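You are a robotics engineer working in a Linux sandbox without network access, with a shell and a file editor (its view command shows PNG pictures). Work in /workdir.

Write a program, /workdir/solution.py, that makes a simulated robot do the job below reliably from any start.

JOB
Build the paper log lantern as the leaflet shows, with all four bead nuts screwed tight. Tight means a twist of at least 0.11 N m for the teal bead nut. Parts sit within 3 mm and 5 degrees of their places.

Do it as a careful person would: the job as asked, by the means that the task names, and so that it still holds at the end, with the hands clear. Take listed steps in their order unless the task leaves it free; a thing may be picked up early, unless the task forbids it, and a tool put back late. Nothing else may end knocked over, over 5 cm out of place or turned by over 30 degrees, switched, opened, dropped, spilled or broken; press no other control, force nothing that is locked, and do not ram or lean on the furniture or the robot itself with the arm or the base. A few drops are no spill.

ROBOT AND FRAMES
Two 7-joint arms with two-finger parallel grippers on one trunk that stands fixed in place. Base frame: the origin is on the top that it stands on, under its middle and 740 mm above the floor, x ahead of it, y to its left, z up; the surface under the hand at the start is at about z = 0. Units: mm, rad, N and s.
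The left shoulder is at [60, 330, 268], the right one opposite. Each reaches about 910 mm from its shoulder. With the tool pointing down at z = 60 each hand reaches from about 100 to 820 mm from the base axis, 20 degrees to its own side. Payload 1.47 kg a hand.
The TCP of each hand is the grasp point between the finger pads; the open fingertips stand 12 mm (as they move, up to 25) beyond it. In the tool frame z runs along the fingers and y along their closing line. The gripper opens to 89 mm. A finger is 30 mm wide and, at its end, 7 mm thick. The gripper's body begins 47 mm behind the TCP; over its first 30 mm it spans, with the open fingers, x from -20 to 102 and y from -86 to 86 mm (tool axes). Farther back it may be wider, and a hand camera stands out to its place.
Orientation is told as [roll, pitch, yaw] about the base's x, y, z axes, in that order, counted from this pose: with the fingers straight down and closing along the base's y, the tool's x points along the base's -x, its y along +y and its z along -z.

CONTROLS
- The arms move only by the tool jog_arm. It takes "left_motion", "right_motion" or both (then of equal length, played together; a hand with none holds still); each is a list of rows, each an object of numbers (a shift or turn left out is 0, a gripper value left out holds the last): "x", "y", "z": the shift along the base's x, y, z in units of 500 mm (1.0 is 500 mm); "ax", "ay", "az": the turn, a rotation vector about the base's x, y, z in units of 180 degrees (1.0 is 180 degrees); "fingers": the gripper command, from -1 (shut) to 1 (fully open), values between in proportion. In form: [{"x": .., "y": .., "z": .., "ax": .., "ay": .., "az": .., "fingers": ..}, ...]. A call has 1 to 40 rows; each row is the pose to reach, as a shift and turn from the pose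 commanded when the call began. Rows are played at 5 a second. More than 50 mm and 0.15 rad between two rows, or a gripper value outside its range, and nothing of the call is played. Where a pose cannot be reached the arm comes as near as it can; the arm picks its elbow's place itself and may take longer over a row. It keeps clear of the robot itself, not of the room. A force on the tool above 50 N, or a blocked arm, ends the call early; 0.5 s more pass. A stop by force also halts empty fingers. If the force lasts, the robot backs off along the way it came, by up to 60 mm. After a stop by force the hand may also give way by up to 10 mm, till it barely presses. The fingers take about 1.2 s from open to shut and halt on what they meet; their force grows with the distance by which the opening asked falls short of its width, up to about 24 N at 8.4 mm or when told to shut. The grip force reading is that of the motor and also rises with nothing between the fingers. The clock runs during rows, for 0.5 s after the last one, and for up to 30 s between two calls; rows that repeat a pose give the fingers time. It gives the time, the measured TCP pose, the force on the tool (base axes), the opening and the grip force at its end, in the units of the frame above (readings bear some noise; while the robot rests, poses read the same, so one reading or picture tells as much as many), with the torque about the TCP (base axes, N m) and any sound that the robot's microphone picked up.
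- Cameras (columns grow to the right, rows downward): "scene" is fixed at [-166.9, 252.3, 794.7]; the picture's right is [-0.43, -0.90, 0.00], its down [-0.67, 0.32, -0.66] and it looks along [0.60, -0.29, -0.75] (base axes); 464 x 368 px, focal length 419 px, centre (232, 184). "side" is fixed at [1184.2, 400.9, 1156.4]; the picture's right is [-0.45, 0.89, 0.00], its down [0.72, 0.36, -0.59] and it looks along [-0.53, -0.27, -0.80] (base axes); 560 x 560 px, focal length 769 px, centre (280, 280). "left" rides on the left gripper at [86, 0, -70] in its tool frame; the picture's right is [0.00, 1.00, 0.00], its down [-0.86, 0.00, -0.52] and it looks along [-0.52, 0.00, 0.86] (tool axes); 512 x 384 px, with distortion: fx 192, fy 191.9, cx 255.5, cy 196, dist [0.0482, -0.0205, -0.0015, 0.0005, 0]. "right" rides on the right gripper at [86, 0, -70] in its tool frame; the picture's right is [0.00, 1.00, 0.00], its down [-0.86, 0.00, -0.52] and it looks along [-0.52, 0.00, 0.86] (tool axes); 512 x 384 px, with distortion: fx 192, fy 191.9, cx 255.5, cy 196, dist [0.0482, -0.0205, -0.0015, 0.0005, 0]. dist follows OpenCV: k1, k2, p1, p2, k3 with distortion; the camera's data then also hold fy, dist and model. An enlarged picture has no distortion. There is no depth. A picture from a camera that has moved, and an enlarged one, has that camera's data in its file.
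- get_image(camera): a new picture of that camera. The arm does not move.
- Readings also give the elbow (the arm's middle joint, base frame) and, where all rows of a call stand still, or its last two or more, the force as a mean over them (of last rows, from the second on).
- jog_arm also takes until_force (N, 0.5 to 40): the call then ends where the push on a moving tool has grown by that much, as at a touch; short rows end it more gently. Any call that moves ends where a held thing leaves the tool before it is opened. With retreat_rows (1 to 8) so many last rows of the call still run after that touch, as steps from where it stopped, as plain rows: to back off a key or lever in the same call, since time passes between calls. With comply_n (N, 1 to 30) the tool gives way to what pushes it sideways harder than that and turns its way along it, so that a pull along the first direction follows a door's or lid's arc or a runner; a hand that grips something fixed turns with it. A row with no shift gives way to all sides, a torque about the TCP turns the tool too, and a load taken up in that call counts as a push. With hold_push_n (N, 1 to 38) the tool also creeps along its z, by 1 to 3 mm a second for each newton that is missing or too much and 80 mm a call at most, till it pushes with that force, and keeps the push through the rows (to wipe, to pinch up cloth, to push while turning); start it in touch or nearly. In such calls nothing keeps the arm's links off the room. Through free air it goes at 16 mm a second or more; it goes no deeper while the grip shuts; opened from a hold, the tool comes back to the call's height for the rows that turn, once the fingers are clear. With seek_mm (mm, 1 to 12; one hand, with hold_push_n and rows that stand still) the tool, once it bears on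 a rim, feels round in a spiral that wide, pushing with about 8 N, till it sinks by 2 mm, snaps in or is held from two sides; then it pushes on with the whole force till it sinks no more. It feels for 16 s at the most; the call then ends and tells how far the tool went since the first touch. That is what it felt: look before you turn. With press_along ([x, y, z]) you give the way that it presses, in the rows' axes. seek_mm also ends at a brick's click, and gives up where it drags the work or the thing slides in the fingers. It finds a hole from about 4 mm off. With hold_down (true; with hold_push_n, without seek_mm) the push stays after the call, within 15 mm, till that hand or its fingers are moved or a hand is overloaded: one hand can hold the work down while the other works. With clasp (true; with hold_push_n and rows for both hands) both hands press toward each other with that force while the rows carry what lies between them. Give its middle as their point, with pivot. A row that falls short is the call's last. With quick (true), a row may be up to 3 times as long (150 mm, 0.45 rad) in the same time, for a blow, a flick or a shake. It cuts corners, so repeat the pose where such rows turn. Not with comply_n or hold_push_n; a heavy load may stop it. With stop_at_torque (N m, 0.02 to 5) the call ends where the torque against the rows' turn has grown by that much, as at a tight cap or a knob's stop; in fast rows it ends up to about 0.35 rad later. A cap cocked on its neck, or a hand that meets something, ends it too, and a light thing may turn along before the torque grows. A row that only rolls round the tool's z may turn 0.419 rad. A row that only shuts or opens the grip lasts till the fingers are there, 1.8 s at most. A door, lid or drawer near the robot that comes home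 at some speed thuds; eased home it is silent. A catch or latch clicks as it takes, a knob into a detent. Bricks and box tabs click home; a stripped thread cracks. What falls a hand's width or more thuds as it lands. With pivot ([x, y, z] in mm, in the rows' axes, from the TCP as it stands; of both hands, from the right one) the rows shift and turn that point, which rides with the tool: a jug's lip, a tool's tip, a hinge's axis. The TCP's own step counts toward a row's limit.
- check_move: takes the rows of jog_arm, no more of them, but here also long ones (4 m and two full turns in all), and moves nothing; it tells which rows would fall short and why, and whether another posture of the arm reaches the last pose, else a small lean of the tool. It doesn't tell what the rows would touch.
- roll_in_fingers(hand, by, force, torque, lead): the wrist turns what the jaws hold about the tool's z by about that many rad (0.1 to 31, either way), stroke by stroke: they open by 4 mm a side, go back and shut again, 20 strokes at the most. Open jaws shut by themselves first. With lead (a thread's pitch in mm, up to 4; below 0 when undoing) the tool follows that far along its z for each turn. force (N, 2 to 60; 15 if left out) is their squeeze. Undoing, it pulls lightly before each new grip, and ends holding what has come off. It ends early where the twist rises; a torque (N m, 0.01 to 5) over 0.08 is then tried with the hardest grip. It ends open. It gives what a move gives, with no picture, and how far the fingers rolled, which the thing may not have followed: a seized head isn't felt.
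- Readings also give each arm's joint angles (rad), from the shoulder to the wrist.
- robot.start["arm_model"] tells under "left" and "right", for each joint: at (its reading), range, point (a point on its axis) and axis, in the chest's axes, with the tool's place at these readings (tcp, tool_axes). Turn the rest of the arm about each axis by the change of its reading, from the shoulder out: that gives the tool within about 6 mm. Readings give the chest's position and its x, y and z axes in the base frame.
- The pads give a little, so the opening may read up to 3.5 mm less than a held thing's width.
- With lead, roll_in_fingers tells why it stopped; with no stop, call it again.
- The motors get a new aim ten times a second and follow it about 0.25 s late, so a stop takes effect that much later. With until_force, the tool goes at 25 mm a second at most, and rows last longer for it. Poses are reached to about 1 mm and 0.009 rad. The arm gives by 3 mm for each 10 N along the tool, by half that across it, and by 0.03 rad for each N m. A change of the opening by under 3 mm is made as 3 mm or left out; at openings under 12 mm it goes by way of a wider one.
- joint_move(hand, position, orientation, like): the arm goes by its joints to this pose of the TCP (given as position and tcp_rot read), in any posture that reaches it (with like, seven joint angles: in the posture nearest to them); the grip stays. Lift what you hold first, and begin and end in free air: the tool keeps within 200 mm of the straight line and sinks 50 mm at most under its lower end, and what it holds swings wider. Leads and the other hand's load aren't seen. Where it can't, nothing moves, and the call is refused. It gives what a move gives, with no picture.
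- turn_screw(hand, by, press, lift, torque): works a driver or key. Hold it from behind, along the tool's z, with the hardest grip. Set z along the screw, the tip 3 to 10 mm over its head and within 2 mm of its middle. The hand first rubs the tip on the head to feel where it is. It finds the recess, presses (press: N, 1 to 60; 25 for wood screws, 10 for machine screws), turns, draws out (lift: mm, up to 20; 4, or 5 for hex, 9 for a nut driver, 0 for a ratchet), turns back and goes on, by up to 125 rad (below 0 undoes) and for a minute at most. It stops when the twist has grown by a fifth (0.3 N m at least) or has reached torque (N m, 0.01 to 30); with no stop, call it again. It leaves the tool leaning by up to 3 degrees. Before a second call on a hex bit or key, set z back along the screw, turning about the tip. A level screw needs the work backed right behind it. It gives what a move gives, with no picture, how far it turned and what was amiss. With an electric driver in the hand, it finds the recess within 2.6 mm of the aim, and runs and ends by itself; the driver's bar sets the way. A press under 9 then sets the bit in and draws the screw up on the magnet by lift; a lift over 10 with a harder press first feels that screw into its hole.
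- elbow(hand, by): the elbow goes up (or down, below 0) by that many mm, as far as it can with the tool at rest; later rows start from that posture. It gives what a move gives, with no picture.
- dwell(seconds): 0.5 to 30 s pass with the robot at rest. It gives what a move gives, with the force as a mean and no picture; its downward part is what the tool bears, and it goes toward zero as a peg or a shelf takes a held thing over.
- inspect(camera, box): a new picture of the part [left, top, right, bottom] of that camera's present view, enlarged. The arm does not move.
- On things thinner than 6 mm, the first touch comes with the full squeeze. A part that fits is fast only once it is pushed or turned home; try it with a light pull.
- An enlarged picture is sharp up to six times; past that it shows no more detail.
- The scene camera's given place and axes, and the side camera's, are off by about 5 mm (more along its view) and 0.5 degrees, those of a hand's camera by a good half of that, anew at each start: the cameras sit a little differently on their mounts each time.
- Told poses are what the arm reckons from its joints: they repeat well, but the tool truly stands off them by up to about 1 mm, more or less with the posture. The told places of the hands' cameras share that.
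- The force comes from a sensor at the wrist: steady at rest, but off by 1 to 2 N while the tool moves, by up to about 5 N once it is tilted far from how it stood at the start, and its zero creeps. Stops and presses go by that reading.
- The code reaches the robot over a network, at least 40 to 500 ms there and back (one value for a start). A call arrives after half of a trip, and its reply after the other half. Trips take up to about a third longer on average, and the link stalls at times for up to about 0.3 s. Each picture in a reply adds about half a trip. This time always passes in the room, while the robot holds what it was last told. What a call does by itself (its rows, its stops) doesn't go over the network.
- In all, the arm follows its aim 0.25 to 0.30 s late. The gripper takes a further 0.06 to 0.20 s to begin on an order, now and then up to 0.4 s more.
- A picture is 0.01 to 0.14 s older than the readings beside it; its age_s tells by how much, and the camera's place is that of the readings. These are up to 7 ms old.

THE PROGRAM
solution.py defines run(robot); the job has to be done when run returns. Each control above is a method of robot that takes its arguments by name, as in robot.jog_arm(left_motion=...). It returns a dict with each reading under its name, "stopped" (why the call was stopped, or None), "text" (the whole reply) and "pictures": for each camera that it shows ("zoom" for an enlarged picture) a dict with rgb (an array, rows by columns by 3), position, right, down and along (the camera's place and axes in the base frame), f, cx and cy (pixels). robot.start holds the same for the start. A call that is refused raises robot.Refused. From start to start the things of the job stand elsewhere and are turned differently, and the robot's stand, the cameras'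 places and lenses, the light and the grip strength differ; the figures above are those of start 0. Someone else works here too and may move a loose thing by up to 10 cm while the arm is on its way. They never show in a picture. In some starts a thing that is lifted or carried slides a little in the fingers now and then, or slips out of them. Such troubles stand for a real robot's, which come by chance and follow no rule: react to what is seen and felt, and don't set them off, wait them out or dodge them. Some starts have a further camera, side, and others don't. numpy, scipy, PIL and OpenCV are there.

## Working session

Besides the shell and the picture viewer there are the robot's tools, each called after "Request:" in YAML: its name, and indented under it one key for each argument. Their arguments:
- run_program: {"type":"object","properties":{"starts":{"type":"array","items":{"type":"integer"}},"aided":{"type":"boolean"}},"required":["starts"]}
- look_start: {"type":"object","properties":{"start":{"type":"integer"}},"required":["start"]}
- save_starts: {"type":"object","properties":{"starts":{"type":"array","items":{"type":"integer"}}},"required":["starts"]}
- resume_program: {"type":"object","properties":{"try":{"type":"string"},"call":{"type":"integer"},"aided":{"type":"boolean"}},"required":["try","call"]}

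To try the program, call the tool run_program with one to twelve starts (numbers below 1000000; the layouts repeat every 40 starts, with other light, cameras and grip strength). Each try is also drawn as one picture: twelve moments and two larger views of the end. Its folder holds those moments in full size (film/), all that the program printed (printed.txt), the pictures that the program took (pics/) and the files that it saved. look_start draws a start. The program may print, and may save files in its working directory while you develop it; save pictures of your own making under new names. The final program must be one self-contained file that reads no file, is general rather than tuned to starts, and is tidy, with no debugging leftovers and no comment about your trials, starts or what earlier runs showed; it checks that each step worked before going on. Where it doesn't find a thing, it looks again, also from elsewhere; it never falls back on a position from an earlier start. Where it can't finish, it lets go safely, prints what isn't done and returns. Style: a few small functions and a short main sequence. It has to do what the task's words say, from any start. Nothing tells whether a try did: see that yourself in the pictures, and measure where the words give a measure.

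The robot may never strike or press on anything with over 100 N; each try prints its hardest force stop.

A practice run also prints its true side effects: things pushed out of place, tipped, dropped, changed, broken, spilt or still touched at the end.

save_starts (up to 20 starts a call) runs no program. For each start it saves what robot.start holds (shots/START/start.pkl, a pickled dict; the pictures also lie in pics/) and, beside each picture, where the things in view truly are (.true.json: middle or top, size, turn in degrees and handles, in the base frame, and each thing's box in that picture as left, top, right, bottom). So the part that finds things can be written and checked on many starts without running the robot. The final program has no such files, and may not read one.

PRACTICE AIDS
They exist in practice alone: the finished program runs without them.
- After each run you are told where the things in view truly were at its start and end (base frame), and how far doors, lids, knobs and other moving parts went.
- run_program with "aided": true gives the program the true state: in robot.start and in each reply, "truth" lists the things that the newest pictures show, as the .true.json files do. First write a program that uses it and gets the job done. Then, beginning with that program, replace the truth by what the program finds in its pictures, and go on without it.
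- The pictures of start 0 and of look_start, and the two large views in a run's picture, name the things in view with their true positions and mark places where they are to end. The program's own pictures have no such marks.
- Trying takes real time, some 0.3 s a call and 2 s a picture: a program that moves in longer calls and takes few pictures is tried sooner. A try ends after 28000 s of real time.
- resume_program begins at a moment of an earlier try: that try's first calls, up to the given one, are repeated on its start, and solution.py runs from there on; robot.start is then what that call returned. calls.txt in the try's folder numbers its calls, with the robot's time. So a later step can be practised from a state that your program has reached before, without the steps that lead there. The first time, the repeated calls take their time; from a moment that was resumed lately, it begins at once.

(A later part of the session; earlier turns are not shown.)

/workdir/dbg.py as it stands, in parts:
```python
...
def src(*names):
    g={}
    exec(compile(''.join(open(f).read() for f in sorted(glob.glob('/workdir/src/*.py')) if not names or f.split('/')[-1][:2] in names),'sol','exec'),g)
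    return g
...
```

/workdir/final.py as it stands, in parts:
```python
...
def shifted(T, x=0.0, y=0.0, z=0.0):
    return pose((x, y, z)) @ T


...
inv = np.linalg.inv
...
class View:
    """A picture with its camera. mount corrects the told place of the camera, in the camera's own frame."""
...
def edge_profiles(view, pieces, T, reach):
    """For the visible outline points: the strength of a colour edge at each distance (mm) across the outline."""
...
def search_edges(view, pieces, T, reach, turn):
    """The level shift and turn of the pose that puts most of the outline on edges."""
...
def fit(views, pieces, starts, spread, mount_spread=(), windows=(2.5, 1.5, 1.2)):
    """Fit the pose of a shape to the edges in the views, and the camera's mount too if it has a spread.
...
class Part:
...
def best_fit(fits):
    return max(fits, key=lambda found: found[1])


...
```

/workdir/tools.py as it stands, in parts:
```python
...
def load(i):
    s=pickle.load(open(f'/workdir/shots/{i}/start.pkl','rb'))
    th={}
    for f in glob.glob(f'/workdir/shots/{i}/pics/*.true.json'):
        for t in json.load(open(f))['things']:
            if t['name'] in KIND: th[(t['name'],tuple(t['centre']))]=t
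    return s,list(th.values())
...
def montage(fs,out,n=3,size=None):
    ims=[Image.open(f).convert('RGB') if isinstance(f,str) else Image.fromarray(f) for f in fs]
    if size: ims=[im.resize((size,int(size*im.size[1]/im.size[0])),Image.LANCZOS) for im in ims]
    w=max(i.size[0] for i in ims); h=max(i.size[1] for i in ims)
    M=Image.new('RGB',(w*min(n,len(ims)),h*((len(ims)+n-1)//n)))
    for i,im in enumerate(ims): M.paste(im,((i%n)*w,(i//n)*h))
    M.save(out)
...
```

```bash
cd /workdir && cat trace.py && cat build.sh final.sh && cat sim.py
```

```text
import os
def LOG_(*a):
    with open("trace.txt", "a") as f:
        print(*a, file=f)


def TRACE(arm, control, arguments, reply):
    n = arm.name
    rows = arguments.get(n + "_motion")
    what = f"{len(rows)} rows to {np.round([rows[-1].get(k, 0) * 500 for k in 'xyz'], 1)} f={rows[-1].get('fingers')}" if rows else ""
    opts = {k: v for k, v in arguments.items() if not k.endswith("_motion") and k not in ("hand", "like", "position", "orientation")}
    extra = {k: v for k, v in reply.items() if not k.startswith(("left_", "right_", "chest", "time_s", "stopped", "text", "pict", "truth", "left joints", "right joints"))}
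    LOG_(f"  [{reply.get('time_s')}] {n[0]} {control} {what} {opts or ''} -> {reply.get('stopped') or ''} p={reply.get(n + '_position')} r={reply.get(n + '_tcp_rot')} F={reply.get(n + '_contact_force')} M={reply.get(n + '_moment')} w={reply.get(n + '_grip_width')}/{reply.get(n + '_finger_force')} {extra or ''}")


SHOWN = [0]
def SHOW(tag, view, part, T, share):
    if part.roll and share < 0.6:
        return
    SHOWN[0] += 1
    d = inv(part.T) @ T
    LOG_(f"  #{SHOWN[0]} {tag} {part.kind}{part.roll or ''} share={share:.2f} at {T[:3, 3].round(1)} yaw={np.degrees(yaw_of(T)):.1f} moved {d[:3, 3].round(2)} {np.degrees(Rotation.from_matrix(d[:3, :3]).as_rotvec()).round(1)}")
    im = view.rgb.copy()
    for u in edge_profiles(view, part.pieces, T, 1.)[2]:
        cv2.circle(im, tuple(int(v) for v in u.round()), 1, (255, 0, 255), -1)
    os.makedirs("fits", exist_ok=True)
    import pickle
    pickle.dump(dict(tag=tag, kind=part.kind, T0=part.T, T=T, share=share, pieces=part.pieces, view={**view.__dict__, "rgb": cv2.imencode(".jpg", view.rgb[..., ::-1], [1, 97])[1]}), open(f"fits/{SHOWN[0]:03d}.pkl", "wb"))
    cv2.imwrite(f"fits/{SHOWN[0]:03d}_{tag}_{part.kind}.jpg", im[..., ::-1])


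_recover = recover
def recover(bench):
    for arm in bench.arms:
        if arm.aim[2, 3] < 400:
            truth = bench.robot.get_image(camera=arm.name).get("truth")
            if truth:
                LOG_("   TRUTH", [(t["name"][-9:], t.get("centre"), t.get("yaw"), t.get("tilt")) for t in truth if t.get("tilt") or np.hypot(*(t.get("centre", [0, 0])[:2] - arm.aim[:2, 3])) < 200])
    _recover(bench)
#!/bin/bash
# development build: sources + tracing + an optional experiment that overrides run
cd /workdir; cat src/*.py trace.py $1 > solution.py; python -m py_compile solution.py
#!/bin/bash
# final build: the sources without the tracing calls
cd /workdir; cat src/*.py | grep -v -E '^\s*(LOG_|TRACE|SHOW)\(' > final.py; python -m py_compile final.py
from tools import *; from dbg import *
import time,sys
g=src(); L=pickle.load(open('leaf.pkl','rb'))
log=[]
g.update(LOG_=lambda *a: log.append(a) if a[0] in('FETCH','TROUBLE') else None, TRACE=lambda *a:None, SHOW=lambda *a:None, OFFSET=np.zeros(2))
g.update(glance=lambda b,a,p:p, measure=lambda *a:None, measure_base=lambda *a:True, measure_held=lambda *a:None, calibrate=lambda *a:None,
  grips=lambda *a:True, tighten=lambda *a:True, press_home=lambda *a:True, along_grain=lambda v,T:T, close_view=lambda *a:None, locate=lambda v,p,r=0:(p.T,1.), survey=lambda b:None, print=lambda *a:None)
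globals().update({k:v for k,v in g.items() if k not in('print','__builtins__')})
class Fake:
    class Refused(Exception): pass
    def __init__(s,start): s.start=start; s.calls=0; s.worst=(99,); s.r={}
    def put(s,arm,q,check=True):
        T=arm.chain.tool(q[None])[0]; n=arm.name
        return {n+'_joint angles':q,n+'_position':T[:3,3],n+'_tcp_rot':Rotation.from_matrix((T@DOWN)[:3,:3]).as_euler('xyz'),'stopped':None,'text':'',n+'_moment':np.zeros(3)}
    def joint_move(s,hand,like,**k):
        s.calls+=1; return s.put(s.b.arms[hand=='right'],np.array(like))
    def jog_arm(s,left_motion=None,right_motion=None,**k):
        s.calls+=1
        arm=s.b.arms[left_motion is None]; rows=left_motion or right_motion; q=arm.q[None]; T0=arm.tool; out={}
        for r in rows[::4]+rows[-1:]:
            T=pose(T0[:3,3]+500*np.array([r[c] for c in 'xyz']),np.pi*np.array([r['a'+c] for c in 'xyz'])); T[:3,:3]=T[:3,:3]@T0[:3,:3]
            q2,ok=arm.chain.solve(T[None],q,12)
            if not ok[0] or arm.chain.room(q2)[0]<-0.05: log.append(('IKFAIL',arm.name,T[:3,3].round(),q2.round(1))); break
            q=q2
        if 'fingers' in rows[0]: out[arm.name+'_grip_width']=max((rows[0]['fingers']+1)*44.35,0)
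        out.update(s.put(arm,q[0]))
        if 'stop_at_torque' in k: out['stopped']='torque'
        return out
def simulate(i,jitter=0):
    s,th=load(i); f=Fake(s); b=f.b=Bench(f); b.leaflet=L[i]; log.clear(); rng=np.random.default_rng(i+jitter)
    for t in th:
        p=Part(KIND[t['name']],flat(*t['centre'][:2],0,np.radians(t['yaw']))); b.loose.append(p); p.trust=1
    furnish(b)
    for a in b.arms: b.readings.update(f.put(a,a.q)); a.aim=a.tool
    miss=missing(b); n=len(th)
    steps=[x for k,x in enumerate(STEPS)]
    g["missing"]=lambda b:[]; g["sighting"]=lambda b,a,st,*r: None if r[0]>0.5 else b.base.T@st.T
    old=[p for p in b.loose if p.kind=='base'][0].T
    attempt(b,withdraw); ok=attempt(b,prepare)
    for st in STEPS:
        if not ok: break
        if not any(p.kind==st.kind for p in b.loose): b.built.append(st); continue
        ok=attempt(b,add_part,st)
    return b,ok,old,miss
if __name__=='__main__':
  for i in eval(sys.argv[1]):
    t0=time.time(); b,ok,old,miss=simulate(i)
    seq=''.join((a[2][0].upper() if a[4]>1 else a[2][0]) for a in log if a[0]=='FETCH')
    print(i,'OK' if ok else 'FAIL at %d'%len(b.built),seq,'base',old[:2,3].round(),b.base and apart(old,b.base.T)>5 and b.base.T[:2,3].round(),miss,b.robot.calls,round(time.time()-t0),sorted({str(a[1:]) for a in log if a[0]!='FETCH'})[:4],flush=True)
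```

```bash
cd /workdir && grep -n "FETCH nut\|#6[6-9] \|#7[0-9] \|TROUBLE" runs/045_start2021/trace.txt | head -30; awk '/FETCH nut/{c++} c==1' runs/045_start2021/trace.txt | head -70 | cut -c1-260
```

```text
200:TROUBLE the brown log is out of this hand's reach
410:TROUBLE the arm did not get to its place (stopped (left hand): the held thing left the tool; the commanded pose is now the measured one)
451:  #66 locate base share=0.75 at [439.5 689.3  -0. ] yaw=120.4 moved [-0.01  0.11 -0.  ] [-0.   0.  -0.1]
452:  #67 locate frame share=0.81 at [439.9 689.4  78. ] yaw=120.4 moved [-0.02 -0.56 -0.  ] [-0.  -0.  -0.1]
454:FETCH nut left [326.31925085 -24.33483541] 0.0 1
463:  #68 locate nut share=0.83 at [327.5 -24.7   0. ] yaw=-0.0 moved [ 1.2  -0.33  0.  ] [-0. -0. -0.]
476:  #69 locate base share=0.60 at [439.5 689.6  -0. ] yaw=120.5 moved [ 0.4  -0.28 -0.  ] [0. 0. 0.]
477:  #70 held nut share=0.82 at [379.7 701.5 160.3] yaw=141.8 moved [-5.    0.42 -1.67] [-0.3 -0.4 -0. ]
490:TROUBLE the bead nut does not come tight
496:  #71 locate base share=0.75 at [439.6 689.5  -0. ] yaw=120.3 moved [ 0.12 -0.02 -0.  ] [-0.   0.  -0.1]
497:  #72 locate nut share=0.04 at [376.6 704.8  84. ] yaw=120.3 moved [-2.   -0.24 -0.  ] [-0. -0. -0.]
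499:  #73 locate nut share=0.09 at [377.  705.3  87. ] yaw=120.3 moved [-1.77 -0.81  0.  ] [ 0. -0. -0.]
501:  #74 locate nut share=0.04 at [377.3 703.5  90. ] yaw=120.3 moved [-3.4  -0.16  0.  ] [-0. -0. -0.]
542:FETCH nut left [385.43106738 232.55706447] 0.0 1
550:  #75 locate nut share=0.81 at [385.1 235.   -0. ] yaw=-0.0 moved [-0.35  2.47 -0.  ] [ 0. -0. -0.]
560:  #76 locate base share=0.65 at [439.4 689.9  -0. ] yaw=120.5 moved [ 0.46  0.09 -0.  ] [0.  0.  0.1]
561:  #77 held nut share=0.97 at [375.6 705.6 161.8] yaw=141.5 moved [-0.44 -0.19  0.01] [-0. -0. -0.]
639:  #78 locate base share=0.64 at [438.7 687.9  -0. ] yaw=117.1 moved [-1.21  1.72 -0.  ] [-0.  -0.  -3.2]
640:  #79 locate base share=0.65 at [438.7 687.8  -0. ] yaw=117.1 moved [-1.22  1.71 -0.  ] [-0.  -0.  -3.2]
694:FETCH nut right [ 47.31925085 143.66516459] 0.0 8
712:FETCH nut left [199.23621546  14.45350881] 0.0 1
877:FETCH nut left [ 134.43106738 -173.44293553] 0.0 8
897:FETCH nut left [ 166.06201006 -162.74545308] 0.0 1
1043:TROUBLE no hand reaches a bead nut
1094:TROUBLE no hand reaches a bead nut
1145:TROUBLE no hand reaches a bead nut
1196:TROUBLE no hand reaches a bead nut
1247:TROUBLE no hand reaches a bead nut
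1298:TROUBLE no hand reaches a bead nut
1349:TROUBLE no hand reaches a bead nut
FETCH nut left [326.31925085 -24.33483541] 0.0 1
  [836.3] l jog_arm 2 rows to [0. 0. 0.] f=None  ->  p=[440.3, 688.8, 190.0] r=[0.0, -0.004, -1.045] F=[-0.3, -0.2, -0.1] M=[0.03, -0.03, 0.01] w=35.5/0.1 
  [838.7] l joint_move   ->  p=[542.6, 288.6, 185.5] r=[0.0, -0.002, -1.831] F=[-0.5, -0.1, -0.2] M=[0.03, -0.04, 0.02] w=35.5/0.1 
  [840.6] l joint_move   ->  p=[325.4, -24.8, 177.4] r=[-0.002, 0.0, -2.621] F=[-0.6, -0.2, 0.1] M=[0.02, -0.04, 0.03] w=35.1/0.0 
  [842.9] l joint_move   ->  p=[326.8, -24.8, 177.3] r=[-0.002, -0.003, -2.618] F=[-0.5, -0.1, 0.0] M=[0.04, -0.05, 0.02] w=35.1/0.0 
  [845.1] l joint_move   ->  p=[326.7, -24.8, 177.4] r=[-0.002, -0.003, -2.618] F=[-0.6, -0.2, -0.2] M=[0.04, -0.05, 0.02] w=35.1/0.1 
  [847.4] l joint_move   ->  p=[326.7, -24.9, 177.4] r=[-0.002, -0.003, -2.618] F=[-0.2, -0.2, 0.1] M=[0.04, 0.0, 0.02] w=35.1/0.0 
  [849.0] l jog_arm 2 rows to [0. 0. 0.] f=None  ->  p=[326.7, -24.9, 177.4] r=[-0.002, -0.003, -2.618] F=[-0.5, -0.1, 0.1] M=[0.02, -0.04, 0.02] w=35.1/0.1 
  [850.7] l jog_arm 4 rows to [ -0.  -0. -80.] f=None  ->  p=[326.8, -24.7, 97.5] r=[-0.002, -0.003, -2.618] F=[-0.3, -0.2, 0.1] M=[0.03, -0.02, 0.02] w=35.5/0.2 
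  #68 locate nut share=0.83 at [327.5 -24.7   0. ] yaw=-0.0 moved [ 1.2  -0.33  0.  ] [-0. -0. -0.]
   hole 0.7018168863555398
  [852.5] l jog_arm 2 rows to [  1.2  -0.3 -30. ] f=None  ->  p=[328.1, -25.2, 67.7] r=[-0.002, -0.003, -2.616] F=[-0.4, -0.2, 0.3] M=[0.05, -0.03, 0.01] w=35.1/0.0 
  [855.3] l jog_arm 10 rows to [  0.   0. -40.] f=None {'until_force': 5} ->  p=[327.6, -25.1, 27.8] r=[-0.002, -0.003, -2.618] F=[-0.8, -0.3, 0.1] M=[0.04, -0.09, 0.02] w=35.1/0.1 
  [857.1] l jog_arm 2 rows to [0. 0. 0.] f=None  ->  p=[327.5, -25.1, 27.7] r=[-0.002, -0.003, -2.618] F=[-0.9, -0.2, 0.2] M=[0.02, -0.09, 0.02] w=24.9/23.2 
  [859.9] l jog_arm 10 rows to [  0.   0. 150.] f=None  ->  p=[327.7, -25.2, 178.3] r=[0.0, -0.003, -2.616] F=[-0.5, -0.5, 0.1] M=[0.07, -0.04, 0.02] w=24.9/22.6 
  [862.2] l joint_move   ->  p=[414.3, 49.8, 181.4] r=[0.007, -0.012, -2.341] F=[-0.4, -0.5, 0.0] M=[0.08, -0.03, 0.02] w=23.9/22.4 
  [863.4] l joint_move   ->  p=[480.1, 145.8, 184.1] r=[0.005, -0.014, -2.054] F=[-0.3, 0.1, 0.2] M=[-0.01, -0.03, 0.01] w=23.9/22.9 
  [864.8] l joint_move   ->  p=[518.5, 257.4, 185.9] r=[0.004, -0.016, -1.783] F=[-0.6, -0.2, -0.2] M=[0.04, -0.06, 0.01] w=23.9/22.3 
  [866.2] l joint_move   ->  p=[527.9, 376.9, 186.8] r=[0.002, -0.016, -1.505] F=[-0.3, -0.1, -0.1] M=[0.03, -0.01, 0.01] w=23.9/22.3 
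  [868.4] l joint_move   ->  p=[507.9, 497.0, 187.4] r=[0.0, -0.014, -1.224] F=[-0.6, -0.2, -0.2] M=[0.03, -0.07, 0.02] w=23.9/22.6 
  [870.5] l joint_move   ->  p=[456.8, 607.9, 189.1] r=[-0.002, -0.007, -0.947] F=[-0.5, -0.4, -0.2] M=[0.07, -0.05, 0.02] w=23.9/22.7 
  [871.9] l joint_move   ->  p=[376.1, 704.9, 189.7] r=[-0.002, 0.002, -0.666] F=[-0.1, -0.1, -0.2] M=[0.02, 0.01, 0.02] w=23.9/22.1 
  #69 locate base share=0.60 at [439.5 689.6  -0. ] yaw=120.5 moved [ 0.4  -0.28 -0.  ] [0. 0. 0.]
  #70 held nut share=0.82 at [379.7 701.5 160.3] yaw=141.8 moved [-5.    0.42 -1.67] [-0.3 -0.4 -0. ]
   slid 0.33 0.82 [-5.   0.4 -1.7]
  [875.2] l jog_arm 1 rows to [-3.3  3.8 -0.3] f=None  ->  p=[372.1, 709.9, 189.3] r=[-0.002, 0.0, -0.668] F=[-0.5, -0.4, 0.1] M=[0.06, -0.04, 0.02] w=23.9/22.1 
  [877.0] l jog_arm 5 rows to [  0.    0.  -57.3] f=None  ->  p=[371.8, 709.6, 132.0] r=[-0.002, 0.002, -0.668] F=[-0.5, -0.3, 0.1] M=[0.06, -0.06, 0.02] w=23.9/22.2 
  [878.2] l jog_arm 2 rows to [ 0.  0. -4.] f=None {'until_force': 6} ->  p=[371.5, 709.7, 128.1] r=[-0.002, 0.002, -0.668] F=[-0.5, -0.4, 0.1] M=[0.06, -0.05, 0.02] w=23.9/22.1 
  [880.7] l jog_arm 8 rows to [ 0.   0.  -9.5] f=None {'until_force': 4} ->  p=[371.8, 710.0, 119.7] r=[-0.002, 0.0, -0.668] F=[-0.4, -0.1, 0.9] M=[0.02, -0.05, 0.02] w=23.9/22.8 
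   seat nut 0.33
  [882.1] l jog_arm 3 rows to [0. 0. 0.] f=None  ->  p=[372.0, 709.7, 119.6] r=[-0.005, -0.003, -1.675] F=[-0.1, 0.1, 2.8] M=[0.0, -0.06, 0.01] w=23.9/22.6 
  [883.5] l jog_arm 2 rows to [0. 0. 0.] f=None  ->  p=[371.7, 709.3, 119.0] r=[0.0, 0.0, -1.67] F=[-0.5, -0.3, -0.2] M=[0.05, -0.04, 0.01] w=33.6/0.0 {'heard': 'thud'}
  [884.5] l jog_arm 1 rows to [0. 0. 8.] f=None  ->  p=[371.7, 709.5, 126.8] r=[0.0, 0.0, -1.67] F=[-0.6, -0.2, -0.1] M=[0.03, -0.06, 0.0] w=33.6/0.0 {'heard': 'thud, thud'}
  [885.7] l jog_arm 2 rows to [  3.7  -3.  -12.9] f=None  ->  p=[375.5, 706.9, 113.8] r=[-0.002, 0.0, -1.67] F=[-0.5, -0.2, -0.1] M=[0.04, -0.05, 0.02] w=33.6/0.0 
  [887.5] l jog_arm 5 rows to [0. 0. 0.] f=None  ->  p=[375.3, 706.5, 114.2] r=[0.0, -0.003, 0.131] F=[-0.3, -0.4, -0.1] M=[0.06, -0.02, 0.01] w=33.6/0.1 
  [889.3] l jog_arm 2 rows to [0. 0. 0.] f=None  ->  p=[375.3, 706.5, 114.0] r=[-0.002, -0.002, 0.127] F=[-0.7, -0.5, -0.1] M=[0.0, -0.04, 0.01] w=5.5/27.1 
TROUBLE the bead nut does not come tight
   TRUTH [('tern base', [439.0, 689.0, 48.0], -60.0, 0), ('tea light', [439.0, 689.0, 32.0], 40.0, 0), ('ard shade', [439.0, 689.0, 44.0], 139.0, 0), ('paper log', [399.0, 666.0, 22.0], -60.0, 0), ('paper log', [479.0, 713.0, 54.0], -60.0, 0), ('paper log', [4
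  [891.1] l jog_arm 2 rows to [0. 0. 0.] f=None  ->  p=[375.3, 706.5, 114.0] r=[-0.002, -0.002, 0.127] F=[-0.4, -0.3, -0.3] M=[0.05, -0.02, 0.01] w=14.1/0.0 
  [893.5] l jog_arm 8 rows to [ 0.   0.  76.1] f=None  ->  p=[375.5, 706.5, 190.1] r=[0.0, -0.003, 0.127] F=[-0.6, -0.3, 0.0] M=[0.05, -0.06, 0.02] w=14.1/0.1 
  [895.2] l jog_arm 2 rows to [0. 0. 0.] f=None  ->  p=[375.4, 706.6, 189.8] r=[0.0, -0.003, 0.127] F=[-0.5, -0.2, -0.1] M=[0.04, -0.04, 0.02] w=34.8/0.0 
  [896.6] l joint_move   ->  p=[375.2, 706.7, 189.8] r=[0.0, -0.002, 0.129] F=[-0.4, -0.3, -0.2] M=[0.06, -0.04, 0.02] w=34.8/0.0 
  #71 locate base share=0.75 at [439.6 689.5  -0. ] yaw=120.3 moved [ 0.12 -0.02 -0.  ] [-0.   0.  -0.1]
  #72 locate nut share=0.04 at [376.6 704.8  84. ] yaw=120.3 moved [-2.   -0.24 -0.  ] [-0. -0. -0.]
   CONFIRM nut 0 0.04 2.0
  #73 locate nut share=0.09 at [377.  705.3  87. ] yaw=120.3 moved [-1.77 -0.81  0.  ] [ 0. -0. -0.]
   CONFIRM nut 3 0.09 1.9
  #74 locate nut share=0.04 at [377.3 703.5  90. ] yaw=120.3 moved [-3.4  -0.16  0.  ] [-0. -0. -0.]
   CONFIRM nut 6 0.04 3.4
  [901.6] l joint_move   ->  p=[120.3, 779.4, 310.4] r=[0.0, 0.0, -0.508] F=[-0.1, -0.3, -0.1] M=[0.04, 0.02, 0.01] w=34.8/0.0 
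  [903.9] l joint_move   ->  p=[-98.7, 675.0, 419.6] r=[0.003, 0.0, -1.143] F=[-0.8, -0.2, -0.1] M=[0.04, -0.07, 0.01] w=34.8/0.1 
  [908.5] l joint_move   ->  p=[269.9, 627.2, 420.7] r=[0.0, -0.004, -0.988] F=[-0.3, -0.1, -0.1] M=[0.02, -0.01, 0.0] w=34.8/0.1 
  [911.0] l joint_move   ->  p=[407.8, 299.3, 420.4] r=[0.004, -0.002, -0.829] F=[-0.5, 0.0, -0.4] M=[0.0, -0.04, 0.02] w=34.8/0.0 
  [915.5] l joint_move   ->  p=[198.6, 84.6, 420.2] r=[-0.003, 0.0, 2.086] F=[-0.1, -0.1, -0.2] M=[0.01, 0.01, 0.01] w=34.8/0.1 
  [918.4] l joint_move   ->  p=[373.7, 319.1, 423.4] r=[0.0, 0.0, 3.105] F=[-0.2, 0.1, 0.1] M=[0.0, -0.01, 0.01] w=34.8/0.1 
  [920.6] l joint_move   ->  p=[252.0, 618.9, 423.4] r=[0.0, -0.002, -2.159] F=[-0.3, -0.2, -0.2] M=[0.03, -0.01, 0.01] w=34.8/0.1 
  [922.7] l joint_move   ->  p=[-99.1, 675.0, 420.1] r=[0.0, 0.002, -1.143] F=[-0.1, -0.5, -0.1] M=[0.07, 0.02, 0.02] w=34.8/0.1 
  [926.5] r joint_move   ->  p=[311.1, 125.6, 419.8] r=[-0.005, 0.002, 1.81] F=[-0.2, 0.3, 0.3] M=[-0.04, -0.05, -0.01] w=27.9/0.1 
  [931.0] r joint_move   ->  p=[198.3, 84.8, 420.1] r=[-0.002, 0.0, -1.894] F=[-0.3, 0.5, 0.4] M=[-0.07, -0.07, 0.0] w=27.9/0.1 
  [934.0] r joint_move   ->  p=[314.5, -279.0, 419.8] r=[0.0, 0.002, -2.939] F=[-0.4, 0.7, 0.6] M=[-0.09, -0.06, -0.01] w=27.9/0.0 
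  [936.3] l joint_move   ->  p=[225.2, 701.2, 423.7] r=[0.0, 0.0, -2.587] F=[-0.6, -0.2, 0.0] M=[0.03, -0.06, 0.02] w=34.8/0.1 
  [939.0] l joint_move   ->  p=[472.3, 461.9, 425.0] r=[0.0, -0.004, 2.253] F=[-0.3, 0.2, -0.3] M=[-0.02, 0.0, 0.02] w=34.8/0.0 
  [941.7] l joint_move   ->  p=[456.2, 94.9, 424.0] r=[0.0, -0.007, 0.808] F=[-0.2, -0.4, -0.2] M=[0.06, 0.0, 0.01] w=34.8/0.0 
  [944.8] l joint_move   ->  p=[152.6, -148.4, 419.9] r=[0.0, 0.002, -0.636] F=[-0.3, -0.1, 0.1] M=[0.01, -0.03, 0.02] w=34.8/0.1 
  [950.6] l joint_move   ->  p=[-38.8, 68.4, 570.3] r=[0.003, 0.002, 2.41] F=[-0.5, 0.0, -0.2] M=[0.0, -0.04, 0.02] w=34.8/0.0 
  [952.4] l joint_move   ->  p=[-38.7, 67.7, 419.9] r=[0.001, 0.002, 2.41] F=[-0.3, -0.2, 0.1] M=[0.03, -0.02, 0.03] w=34.8/0.1 
  [955.1] l joint_move   ->  p=[200.9, 49.3, 423.5] r=[0.003, 0.002, 2.429] F=[-0.3, -0.2, 0.2] M=[0.05, -0.03, 0.01] w=34.8/0.1 
  [957.0] l joint_move   ->  p=[395.5, 233.3, 423.2] r=[0.009, 0.0, 2.45] F=[0.1, -0.4, -0.2] M=[0.08, 0.03, 0.02] w=34.8/0.0 
  [959.7] l joint_move   ->  p=[391.3, 525.4, 419.6] r=[0.0, 0.0, 2.475] F=[-0.3, -0.1, 0.0] M=[0.03, -0.03, 0.02] w=34.8/0.0 
  [962.8] l joint_move   ->  p=[579.7, 348.3, 419.7] r=[0.004, -0.002, -3.103] F=[-0.4, 0.1, 0.1] M=[0.0, -0.02, 0.03] w=34.8/0.0 
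```

```bash
cd /workdir && cat tools.py | head -60; python - <<'E'
import cv2,glob,numpy as np
fs=sorted(glob.glob('runs/045_start2021/fits/*_held_nut.jpg'))+sorted(glob.glob('runs/045_start2021/fits/06[6-9]_*nut.jpg'))
ims=[cv2.resize(cv2.imread(f),(512,384)) for f in fs]
print(fs)
while len(ims)%3: ims.append(np.zeros_like(ims[0]))
cv2.imwrite('/tmp/m.png',np.vstack([np.hstack(ims[i:i+3]) for i in range(0,len(ims),3)]))
E
```

```text
import pickle, json, glob, numpy as np
def load(i):
    s=pickle.load(open(f'/workdir/shots/{i}/start.pkl','rb'))
    th={}
    for f in glob.glob(f'/workdir/shots/{i}/pics/*.true.json'):
        for t in json.load(open(f))['things']:
            if t['name'] in KIND: th[(t['name'],tuple(t['centre']))]=t
    return s,list(th.values())
import cv2
def project(p,P):
    P=np.asarray(P,float); d=P-p['position']
    x=d@p['right']; y=d@p['down']; z=d@p['along']
    z=np.where(z>1,z,np.nan)
    x=x/z;y=y/z
    if 'dist' in p:
        k1,k2,p1,p2,k3=p['dist']; r2=x*x+y*y
        k=1+k1*r2+k2*r2*r2+k3*r2**3
        k=np.where(r2<3.2,k,np.nan)
        x,y=x*k+2*p1*x*y+p2*(r2+2*x*x), y*k+p1*(r2+2*y*y)+2*p2*x*y
    return np.stack([p['f']*x+p['cx'],p.get('fy',p['f'])*y+p['cy']],-1)
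def topdown(p,z=0,x0=-200,x1=1000,y0=-750,y1=750,res=3):
    X,Y=np.meshgrid(np.arange(x1,x0,-res),np.arange(y1,y0,-res),indexing='ij')
    uv=project(p,np.stack([X,Y,0*X+z],-1)).astype(np.float32)
    uv=np.nan_to_num(uv,nan=-10)
    return cv2.remap(p['rgb'],uv[...,0]-.5,uv[...,1]-.5,cv2.INTER_LINEAR)
from PIL import Image
def loadpic(f):
    p={k:(np.array(v) if isinstance(v,list) else v) for k,v in json.load(open(f[:-4]+'.json')).items()}
    p['rgb']=np.array(Image.open(f).convert('RGB')); return p
def ray(p,uv):
    uv=np.asarray(uv,float)
    x=(uv[...,0]-p['cx'])/p['f']; y=(uv[...,1]-p['cy'])/p.get('fy',p['f'])
    if 'dist' in p:
        q=cv2.undistortPoints(np.stack([x,y],-1).reshape(-1,1,2),np.eye(3),np.array(p['dist'],float)).reshape(uv.shape); x,y=q[...,0],q[...,1]
    return x[...,None]*p['right']+y[...,None]*p['down']+p['along']
def onplane(p,uv,z=0):
    d=ray(p,uv); return p['position']+d*((z-p['position'][2])/d[...,2])[...,None]
def montage(fs,out,n=3,size=None):
    ims=[Image.open(f).convert('RGB') if isinstance(f,str) else Image.fromarray(f) for f in fs]
    if size: ims=[im.resize((size,int(size*im.size[1]/im.size[0])),Image.LANCZOS) for im in ims]
    w=max(i.size[0] for i in ims); h=max(i.size[1] for i in ims)
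    M=Image.new('RGB',(w*min(n,len(ims)),h*((len(ims)+n-1)//n)))
    for i,im in enumerate(ims): M.paste(im,((i%n)*w,(i//n)*h))
    M.save(out)
def grid_on(p,O,a,b,ra,rb,res=.25,step=10):
    A,B=np.meshgrid(np.arange(ra[0],ra[1],res),np.arange(rb[0],rb[1],res))
    uv=np.nan_to_num(project(p,O+A[...,None]*a+B[...,None]*b),nan=-9).astype(np.float32)
    im=cv2.remap(p['rgb'],uv[...,0]-.5,uv[...,1]-.5,cv2.INTER_LINEAR)
    im=(255*(im/255.)**.6).astype(np.uint8)
    for t in range(int(np.ceil(ra[0]/step))*step,ra[1],step):
        u=int((t-ra[0])/res); im[:,u]=im[:,u]*.6+np.array([100,0,0]); cv2.putText(im,str(t),(u+1,10),0,.3,(0,0,255))
    for t in range(int(np.ceil(rb[0]/step))*step,rb[1],step):
        u=int((t-rb[0])/res); im[u]=im[u]*.6+np.array([100,0,0]); cv2.putText(im,str(t),(0,u-1),0,.3,(0,0,255))
    return im
KIND={"lantern base":"base","battery tea light":"light","red card shade":"shade","gold paper log":"gold","brown paper log":"brown","lantern top frame":"frame","teal bead nut":"nut"}
['runs/045_start2021/fits/070_held_nut.jpg', 'runs/045_start2021/fits/077_held_nut.jpg', 'runs/045_start2021/fits/097_held_nut.jpg', 'runs/045_start2021/fits/107_held_nut.jpg', 'runs/045_start2021/fits/068_locate_nut.jpg']
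```

View /tmp/m.png

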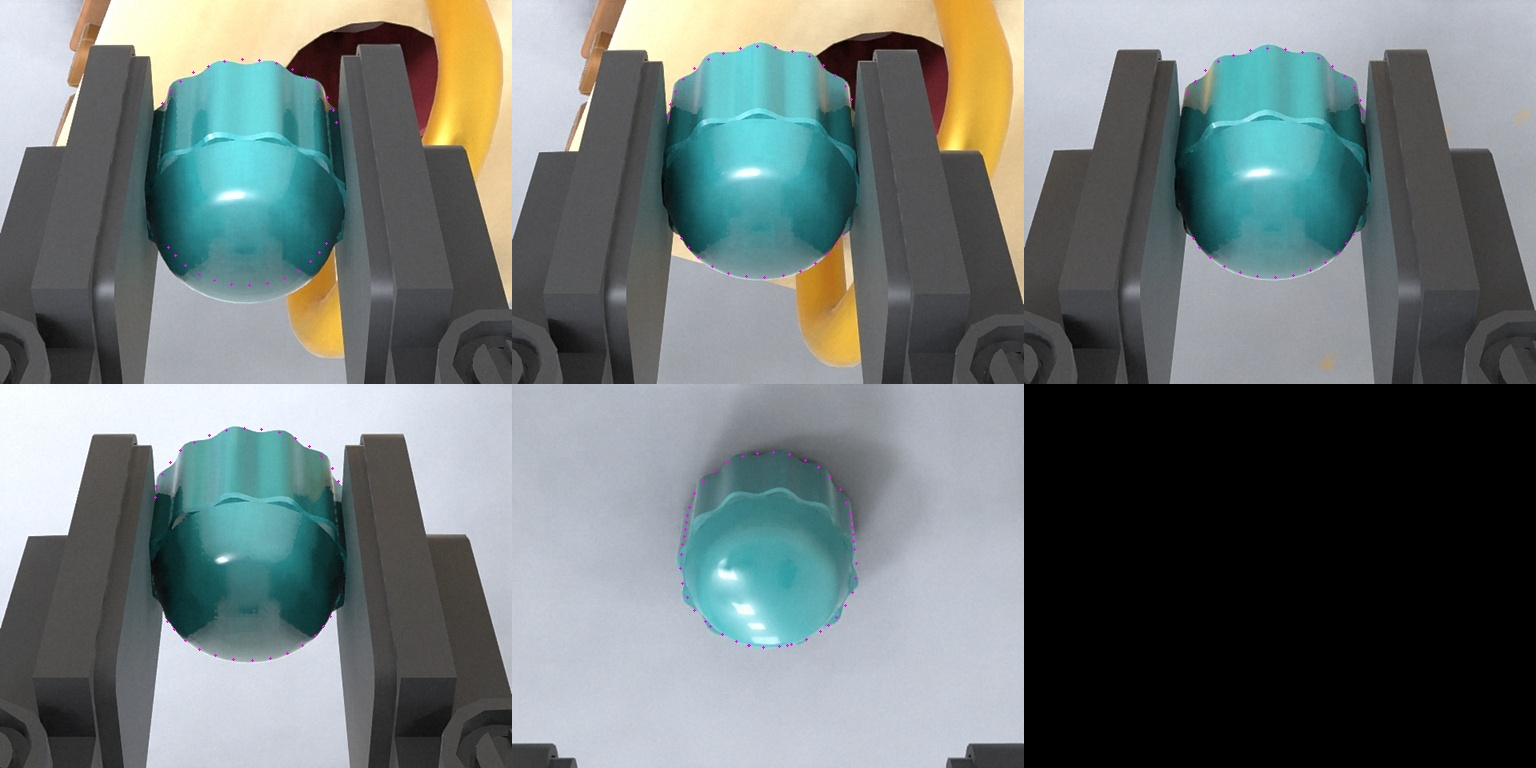

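```bash
cd /workdir && grep -h "held nut" runs/0{3[5-9],4}*/trace.txt | awk '{print $4, $0}' | sed 's/share=//' | sort -n | cut -c1-150 | awk 'NR<=25'; grep -h "held nut" runs/0{3[5-9],4}*/trace.txt | wc -l; python - <<'E'
import glob,re,numpy as np
rows=[]
for f in sorted(glob.glob('/workdir/runs/0[234]*/trace.txt')):
    L=open(f).read().split('\n')
    for i,l in enumerate(L):
        m=re.search(r'#(\d+) held (\w+) share=([\d.]+).*moved \[(.*?)\] \[(.*?)\]',l)
        if m:
            d=np.array(m[4].split(),float)
            s=L[i+1].split()
            if s and s[0]=='slid' and (np.hypot(*d[:2])>2.5 or abs(d[2])>1) and m[2]=='nut': print(f.split('/')[3],m[1],m[2],m[3],d,m[5],L[i+1], [x.strip() for x in L[i+1:i+12] if 'seat' in x or 'TROUBLE' in x or 'seek ' in x][:3])
            rows.append((m[2],float(m[3]),*d))
for k in ('nut','gold','brown','frame','shade','light'):
    a=np.array([r[1:] for r in rows if r[0]==k]); print(k,len(a),np.percentile(a[:,0],[1,5,50]),np.percentile(np.hypot(a[:,1],a[:,2]),[50,95,99]))
E
```

```text
0.69   #83 held nut share=0.69 at [312.1 339.  161.6] yaw=70.9 moved [-0.89  0.11  0.06] [ 0. -0. -0.]
0.72   #66 held nut share=0.72 at [429.  183.3 162. ] yaw=111.8 moved [-1.36 -0.77  0.06] [-0. -0. -0.]
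0.74   #101 held nut share=0.74 at [439.2 598.3 162.1] yaw=104.2 moved [0.13 0.06 0.05] [-0.  0. -0.]
0.77   #92 held nut share=0.77 at [465.5 467.7 161.5] yaw=110.6 moved [-1.85  0.84  0.09] [-0.  0. -0.]
0.78   #76 held nut share=0.78 at [399.6 151.6 161.2] yaw=158.0 moved [-0.6   0.05  0.05] [-0.  0. -0.]
0.78   #83 held nut share=0.78 at [518.9 544.6 161.8] yaw=94.0 moved [-2.47  0.33  0.08] [0. 0. 0.]
0.79   #102 held nut share=0.79 at [522.4  78.3 161.6] yaw=29.0 moved [-0.68  0.05  0.04] [-0.  0. -0.]
0.79   #104 held nut share=0.79 at [206.8 646.7 162.3] yaw=-168.8 moved [-0.95  0.23  0.03] [0. 0. 0.]
0.79   #105 held nut share=0.79 at [497.4  81.7 161.6] yaw=50.4 moved [-0.49 -0.62  0.08] [-0.  0. -0.]
0.79   #144 held nut share=0.79 at [281.6 -79.2 162.5] yaw=129.0 moved [-0.88 -0.79  0.07] [-0.  0. -0.]
0.79   #76 held nut share=0.79 at [251.2 -95.3 162.7] yaw=3.3 moved [-1.5  -0.1   0.02] [-0.  0. -0.]
0.79   #86 held nut share=0.79 at [ 406.4 -771.7  161. ] yaw=85.7 moved [-1.28 -0.92  0.02] [ 0.  0. -0.]
0.80   #108 held nut share=0.80 at [448.7 124.2 161.5] yaw=86.9 moved [-1.66 -0.84  0.05] [0. 0. 0.]
0.81   #79 held nut share=0.81 at [433.4 579.2 162.5] yaw=125.3 moved [0.39 0.18 0.01] [0. 0. 0.]
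0.82   #70 held nut share=0.82 at [379.7 701.5 160.3] yaw=141.8 moved [-5.    0.42 -1.67] [-0.3 -0.4 -0. ]
0.82   #81 held nut share=0.82 at [529.6  75.8 161.8] yaw=178.3 moved [-1.17  0.89  0.04] [-0.  0. -0.]
0.82   #93 held nut share=0.82 at [503.5 -42.2 161.1] yaw=40.5 moved [-0.7  -0.26  0.04] [0. 0. 0.]
0.83   #103 held nut share=0.83 at [486.8  83.6 162.1] yaw=50.1 moved [-0.49  0.    0.02] [0. 0. 0.]
0.83   #138 held nut share=0.83 at [ 172.3 -155.6  161.3] yaw=14.8 moved [-0.65  0.26  0.06] [ 0. -0.  0.]
0.83   #67 held nut share=0.83 at [218.2  31.5 161.7] yaw=-4.8 moved [-0.28  0.54  0.06] [ 0. -0.  0.]
0.83   #71 held nut share=0.83 at [226.8 -97.1 161.6] yaw=112.1 moved [-0.33 -0.86  0.08] [-0. -0. -0.]
0.83   #77 held nut share=0.83 at [519.3  56.9 162. ] yaw=120.4 moved [-0.17 -0.73  0.02] [-0.  0. -0.]
0.83   #87 held nut share=0.83 at [179.5 -71.6 161.9] yaw=-15.8 moved [-1.49 -0.02  0.03] [0. 0. 0.]
0.83   #99 held nut share=0.83 at [ 473.4 -279.5  161.7] yaw=64.2 moved [-0.38  0.65  0.03] [-0.  0.  0.]
0.84   #76 held nut share=0.84 at [ 322.2 -189.5  161.8] yaw=131.8 moved [-2.41 -1.37  0.04] [-0.  0. -0.]
128
022_start0 79 nut 1.00 [-1.9  -1.64  0.01] -0.  0.  0.    slid 1.0 [-1.6 -1.7  0.4] ['seat nut 5.15', "seek nut -0.04 ['time_s: 1103.0', 'the right tool went since the first touch: [1.0, -3.9, -5.2]', 'stops so far: 1', 'stopped in row 1 (right hand): it sank and bears again, or is held from two sides; the commanded pose is now the measured one']"]
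023_start42 70 nut 0.96 [1.94 0.99 2.01]  0.1  0.8 -0.     slid 0.71 0.96 [1.9 1.  2. ] ['seat nut 1.51']
023_start46 66 nut 0.82 [-3.31 -0.04  0.03]  0. -0.  0.    slid 0.82 0.86 [-2.9 -0.   0.4] ['seat nut 3.64', 'seek -0.35 [[-4.5, -3.3, -3.9]]']
024_start55 89 nut 0.96 [-0.16 -1.13  1.6 ] -0.3  1.1 -0.     slid 0.75 0.96 [-0.2 -1.1  1.6] ['seat nut 1.6']
024_start57 86 nut 0.87 [-2.79 -0.01  0.08]  0.  0. -0.    slid 0.87 1.0 [-1.4  0.1  1.4] ['seat nut 4.89', 'seek -0.4 [[-0.9, -0.9, -5.3]]']
026_start1003 91 nut 0.97 [-2.58 -0.14  0.02] 0. 0. 0.    slid 0.97 0.97 [-2.4 -0.1  0.3] ['seat nut 3.53', 'seek -0.16 [[-0.6, -0.8, -3.7]]']
026_start1015 116 nut 0.91 [-2.7  -1.72 -0.01] 0. 0. 0.    slid 0.91 0.85 [-3.3 -1.7 -0.5] ['seat nut 4.49', 'seek -0.42 [[-1.9, -1.1, -4.7]]']
027_start66 82 nut 0.93 [-1.16  0.89  1.12] 0.1 0.8 0.     slid 0.77 0.93 [-1.2  0.9  1.1] ['seat nut 4.73', 'seek 0.83 [[-2.3, 0.1, -3.7]]']
027_start71 86 nut 0.77 [-2.73 -1.31  0.06]  0.  0. -0.    slid 0.77 0.8 [-2.2 -1.4  0.7] ['seat nut 4.06', 'seek -0.74 [[0.8, -6.3, -4.6]]']
027_start73 85 nut 0.96 [-0.67 -0.52  1.99] -0.1  0.4  0.     slid 0.76 0.96 [-0.7 -0.5  2. ] ['seat nut 1.99']
027_start81 85 nut 0.92 [-0.29  0.03  1.48] -0.2  0.5 -0.     slid 0.74 0.92 [-0.3  0.   1.5] ['seat nut 3.28', 'seek -0.62 [[-2.3, -6.4, -3.8]]']
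027_start87 81 nut 0.96 [-1.42  0.19  1.33] 0.1 0.3 0.     slid 0.76 0.96 [-1.4  0.2  1.3] ['seat nut 4.43', 'seek 0.64 [[-3.5, 0.3, -0.4]]']
030_start101 76 nut 0.97 [-3.29 -0.48  0.03] -0.  0. -0.    slid 0.97 0.93 [-3.3 -0.5  0. ] ['seat nut 4.53', 'seek -0.39 [[-0.1, -4.9, -4.7]]']
034_start118 96 nut 0.96 [-0.34 -0.68  2.43] -0.   0.8 -0.     slid 0.48 0.96 [-0.3 -0.7  2.4] ['seat nut -0.07']
034_start167 93 nut 0.77 [-2.64 -0.25  0.09]  0. -0.  0.    slid 0.77 0.96 [-0.7 -0.4  1.9] ['seat nut 4.89', 'seek -0.19 [[-1.2, -1.3, -5.1]]']
038_start128 76 nut 0.84 [-2.41 -1.37  0.04] -0.  0. -0.    slid 0.84 0.84 [-2.1 -1.4  0.4] ['seat nut 4.63', 'seek -0.47 [[0.8, -2.3, -5.1]]']
038_start156 71 nut 0.88 [-0.85  0.03  3.27]  0.   0.8 -0.     slid 0.39 0.88 [-0.9  0.   3.3] ['seat nut 5.07', 'seek -0.22 [[-2.1, -2.3, -5.2]]']
043_start46 72 nut 0.89 [-3.43 -0.3   0.01]  0. -0. -0.    slid 0.89 0.93 [-3.3 -0.3  0.1] ['seat nut 3.51', 'seek -0.25 [[-10.3, -0.7, -3.9]]']
045_start2021 70 nut 0.82 [-5.    0.42 -1.67] -0.3 -0.4 -0.     slid 0.33 0.82 [-5.   0.4 -1.7] ['seat nut 0.33']
nut 369 [0.7368 0.78   0.9   ] [0.9687621  2.17009821 3.23616966]
gold 432 [0.76   0.8355 0.96  ] [0.67234655 1.47202312 1.81275194]
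brown 423 [0.76 0.81 0.93] [0.72173402 1.60271528 2.00330231]
frame 99 [0.528 0.81  0.91 ] [0.705762   1.36283387 2.0269716 ]
shade 120 [0.5919 0.794  0.87  ] [0.57748875 1.58909266 5.67186149]
light 124 [0.8046 0.88   0.94  ] [0.78639757 1.83074762 2.73383942]
```

```bash
cd /workdir && cat dbg.py; cat > t40.py <<'E'
from tools import *; from dbg import *
import sys
g=src(); globals().update({k:v for k,v in g.items() if k!='__builtins__'})
def loadfit(f):
    d=pickle.load(open(f,'rb')); v=View.__new__(View); v.__dict__.update(d['view']); v.rgb=cv2.imdecode(v.rgb,1)[...,::-1].copy(); return d,v
ims=[]
for f in sys.argv[1:]:
    d,view=loadfit(f); part=Part(d['kind'],d['T0']); spin=1e-4
    res=[]
    for sink,give in ((0,.08),(-6,1),(-3,1),(0,1),(3,1),(6,1),(9,1),(12,1)):
        T,share=fit([view],part.pieces,[search_edges(view,part.pieces,shifted(part.T,z=-sink),4.0,0)],(5,2,3*give,.03*give,.06*give,spin))
        D=inv(part.T)@T; print(f[-30:],sink,give,round(share,2),D[:3,3].round(1),np.degrees(Rotation.from_matrix(D[:3,:3]).as_rotvec()).round(1)); res.append((T,share))
    T,_=best_fit(res); im=view.rgb.copy()
    for u in edge_profiles(view,part.pieces,T,1.)[2]: cv2.circle(im,tuple(int(v) for v in u.round()),1,(255,0,255),-1)
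    ims.append(im)
montage(ims,'/tmp/m.png',3)
E
python t40.py runs/045_start2021/fits/070.pkl runs/038_start156/fits/071.pkl runs/034_start118/fits/096.pkl
```

```text
import glob,sys
def src(*names):
    g={}
    exec(compile(''.join(open(f).read() for f in sorted(glob.glob('/workdir/src/*.py')) if not names or f.split('/')[-1][:2] in names),'sol','exec'),g)
    return g
def draw(g,view,pieces,T,others=(),k=2,im=None):
    import cv2,numpy as np
    if im is None: im=cv2.resize(view.rgb,None,fx=k,fy=k,interpolation=cv2.INTER_CUBIC)
    pts,nr,uv,sc,st=g['edge_profiles'](view,pieces,T,others,1.)
    for u in uv: cv2.circle(im,tuple(int(v) for v in ((u+.5)*k-.5).round()),1,(255,0,255),-1)
    return im
uns/045_start2021/fits/070.pkl 0 0.08 0.37 [-4.3  0.4  0.1] [ 0. -0. -0.]
uns/045_start2021/fits/070.pkl -6 1 0.88 [-0.3  0.2  4.8] [-0.5 -0.3 -0. ]
uns/045_start2021/fits/070.pkl -3 1 1.0 [-1.1  0.3  4.2] [-0.3  0.1 -0. ]
uns/045_start2021/fits/070.pkl 0 1 0.8 [-1.9  0.4  3.4] [-0.2  0.1 -0. ]
uns/045_start2021/fits/070.pkl 3 1 0.74 [-4.8  0.1 -1.2] [-0.2 -0.1 -0. ]
uns/045_start2021/fits/070.pkl 6 1 0.44 [ 3.8 -2.7 -5. ] [-0.1 -0.2 -0. ]
uns/045_start2021/fits/070.pkl 9 1 0.44 [ 3.7  0.2 -9.4] [-0.4 -0.2 -0. ]
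uns/045_start2021/fits/070.pkl 12 1 0.61 [ -0.2   2.2 -11.9] [-0.4 -0.4  0. ]
runs/038_start156/fits/071.pkl 0 0.08 0.39 [-3.7  0.7  0.1] [-0.  0. -0.]
runs/038_start156/fits/071.pkl -6 1 0.85 [ 0.7 -0.1  4.5] [-0.1  0.  -0. ]
runs/038_start156/fits/071.pkl -3 1 0.92 [ 0.1 -0.1  4. ] [-0.1  0.3 -0. ]
runs/038_start156/fits/071.pkl 0 1 0.88 [-0.9  0.   3.3] [ 0.   0.8 -0. ]
runs/038_start156/fits/071.pkl 3 1 0.55 [-3.5 -0.9 -0.4] [ 0.  -0.1 -0. ]
runs/038_start156/fits/071.pkl 6 1 0.38 [-4.8 -2.7 -5.6] [ 0.4 -0.1 -0. ]
runs/038_start156/fits/071.pkl 9 1 0.29 [ 4.8 -0.7 -8.4] [ 0.1 -0.4  0. ]
runs/038_start156/fits/071.pkl 12 1 0.24 [  4.8   0.3 -10.1] [-0.2  0.2  0. ]
runs/034_start118/fits/096.pkl 0 0.08 0.48 [-2.3 -0.5  0.1] [-0. -0. -0.]
runs/034_start118/fits/096.pkl -6 1 0.92 [ 0.7 -0.7  3.3] [ 0.1  0.9 -0. ]
runs/034_start118/fits/096.pkl -3 1 1.0 [ 0.4 -0.8  3. ] [-0.2  1.  -0. ]
runs/034_start118/fits/096.pkl 0 1 0.96 [-0.3 -0.7  2.4] [-0.   0.8 -0. ]
runs/034_start118/fits/096.pkl 3 1 0.85 [-0.9 -0.6  1.9] [ 0.1  0.5 -0. ]
runs/034_start118/fits/096.pkl 6 1 0.42 [-1.1  4.8 -4.7] [-0.2 -0.4 -0. ]
runs/034_start118/fits/096.pkl 9 1 0.4 [  4.   -3.1 -10.4] [-0.4  0.6  0. ]
runs/034_start118/fits/096.pkl 12 1 0.56 [  1.7  -2.6 -12.5] [0.1 0.2 0. ]
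```

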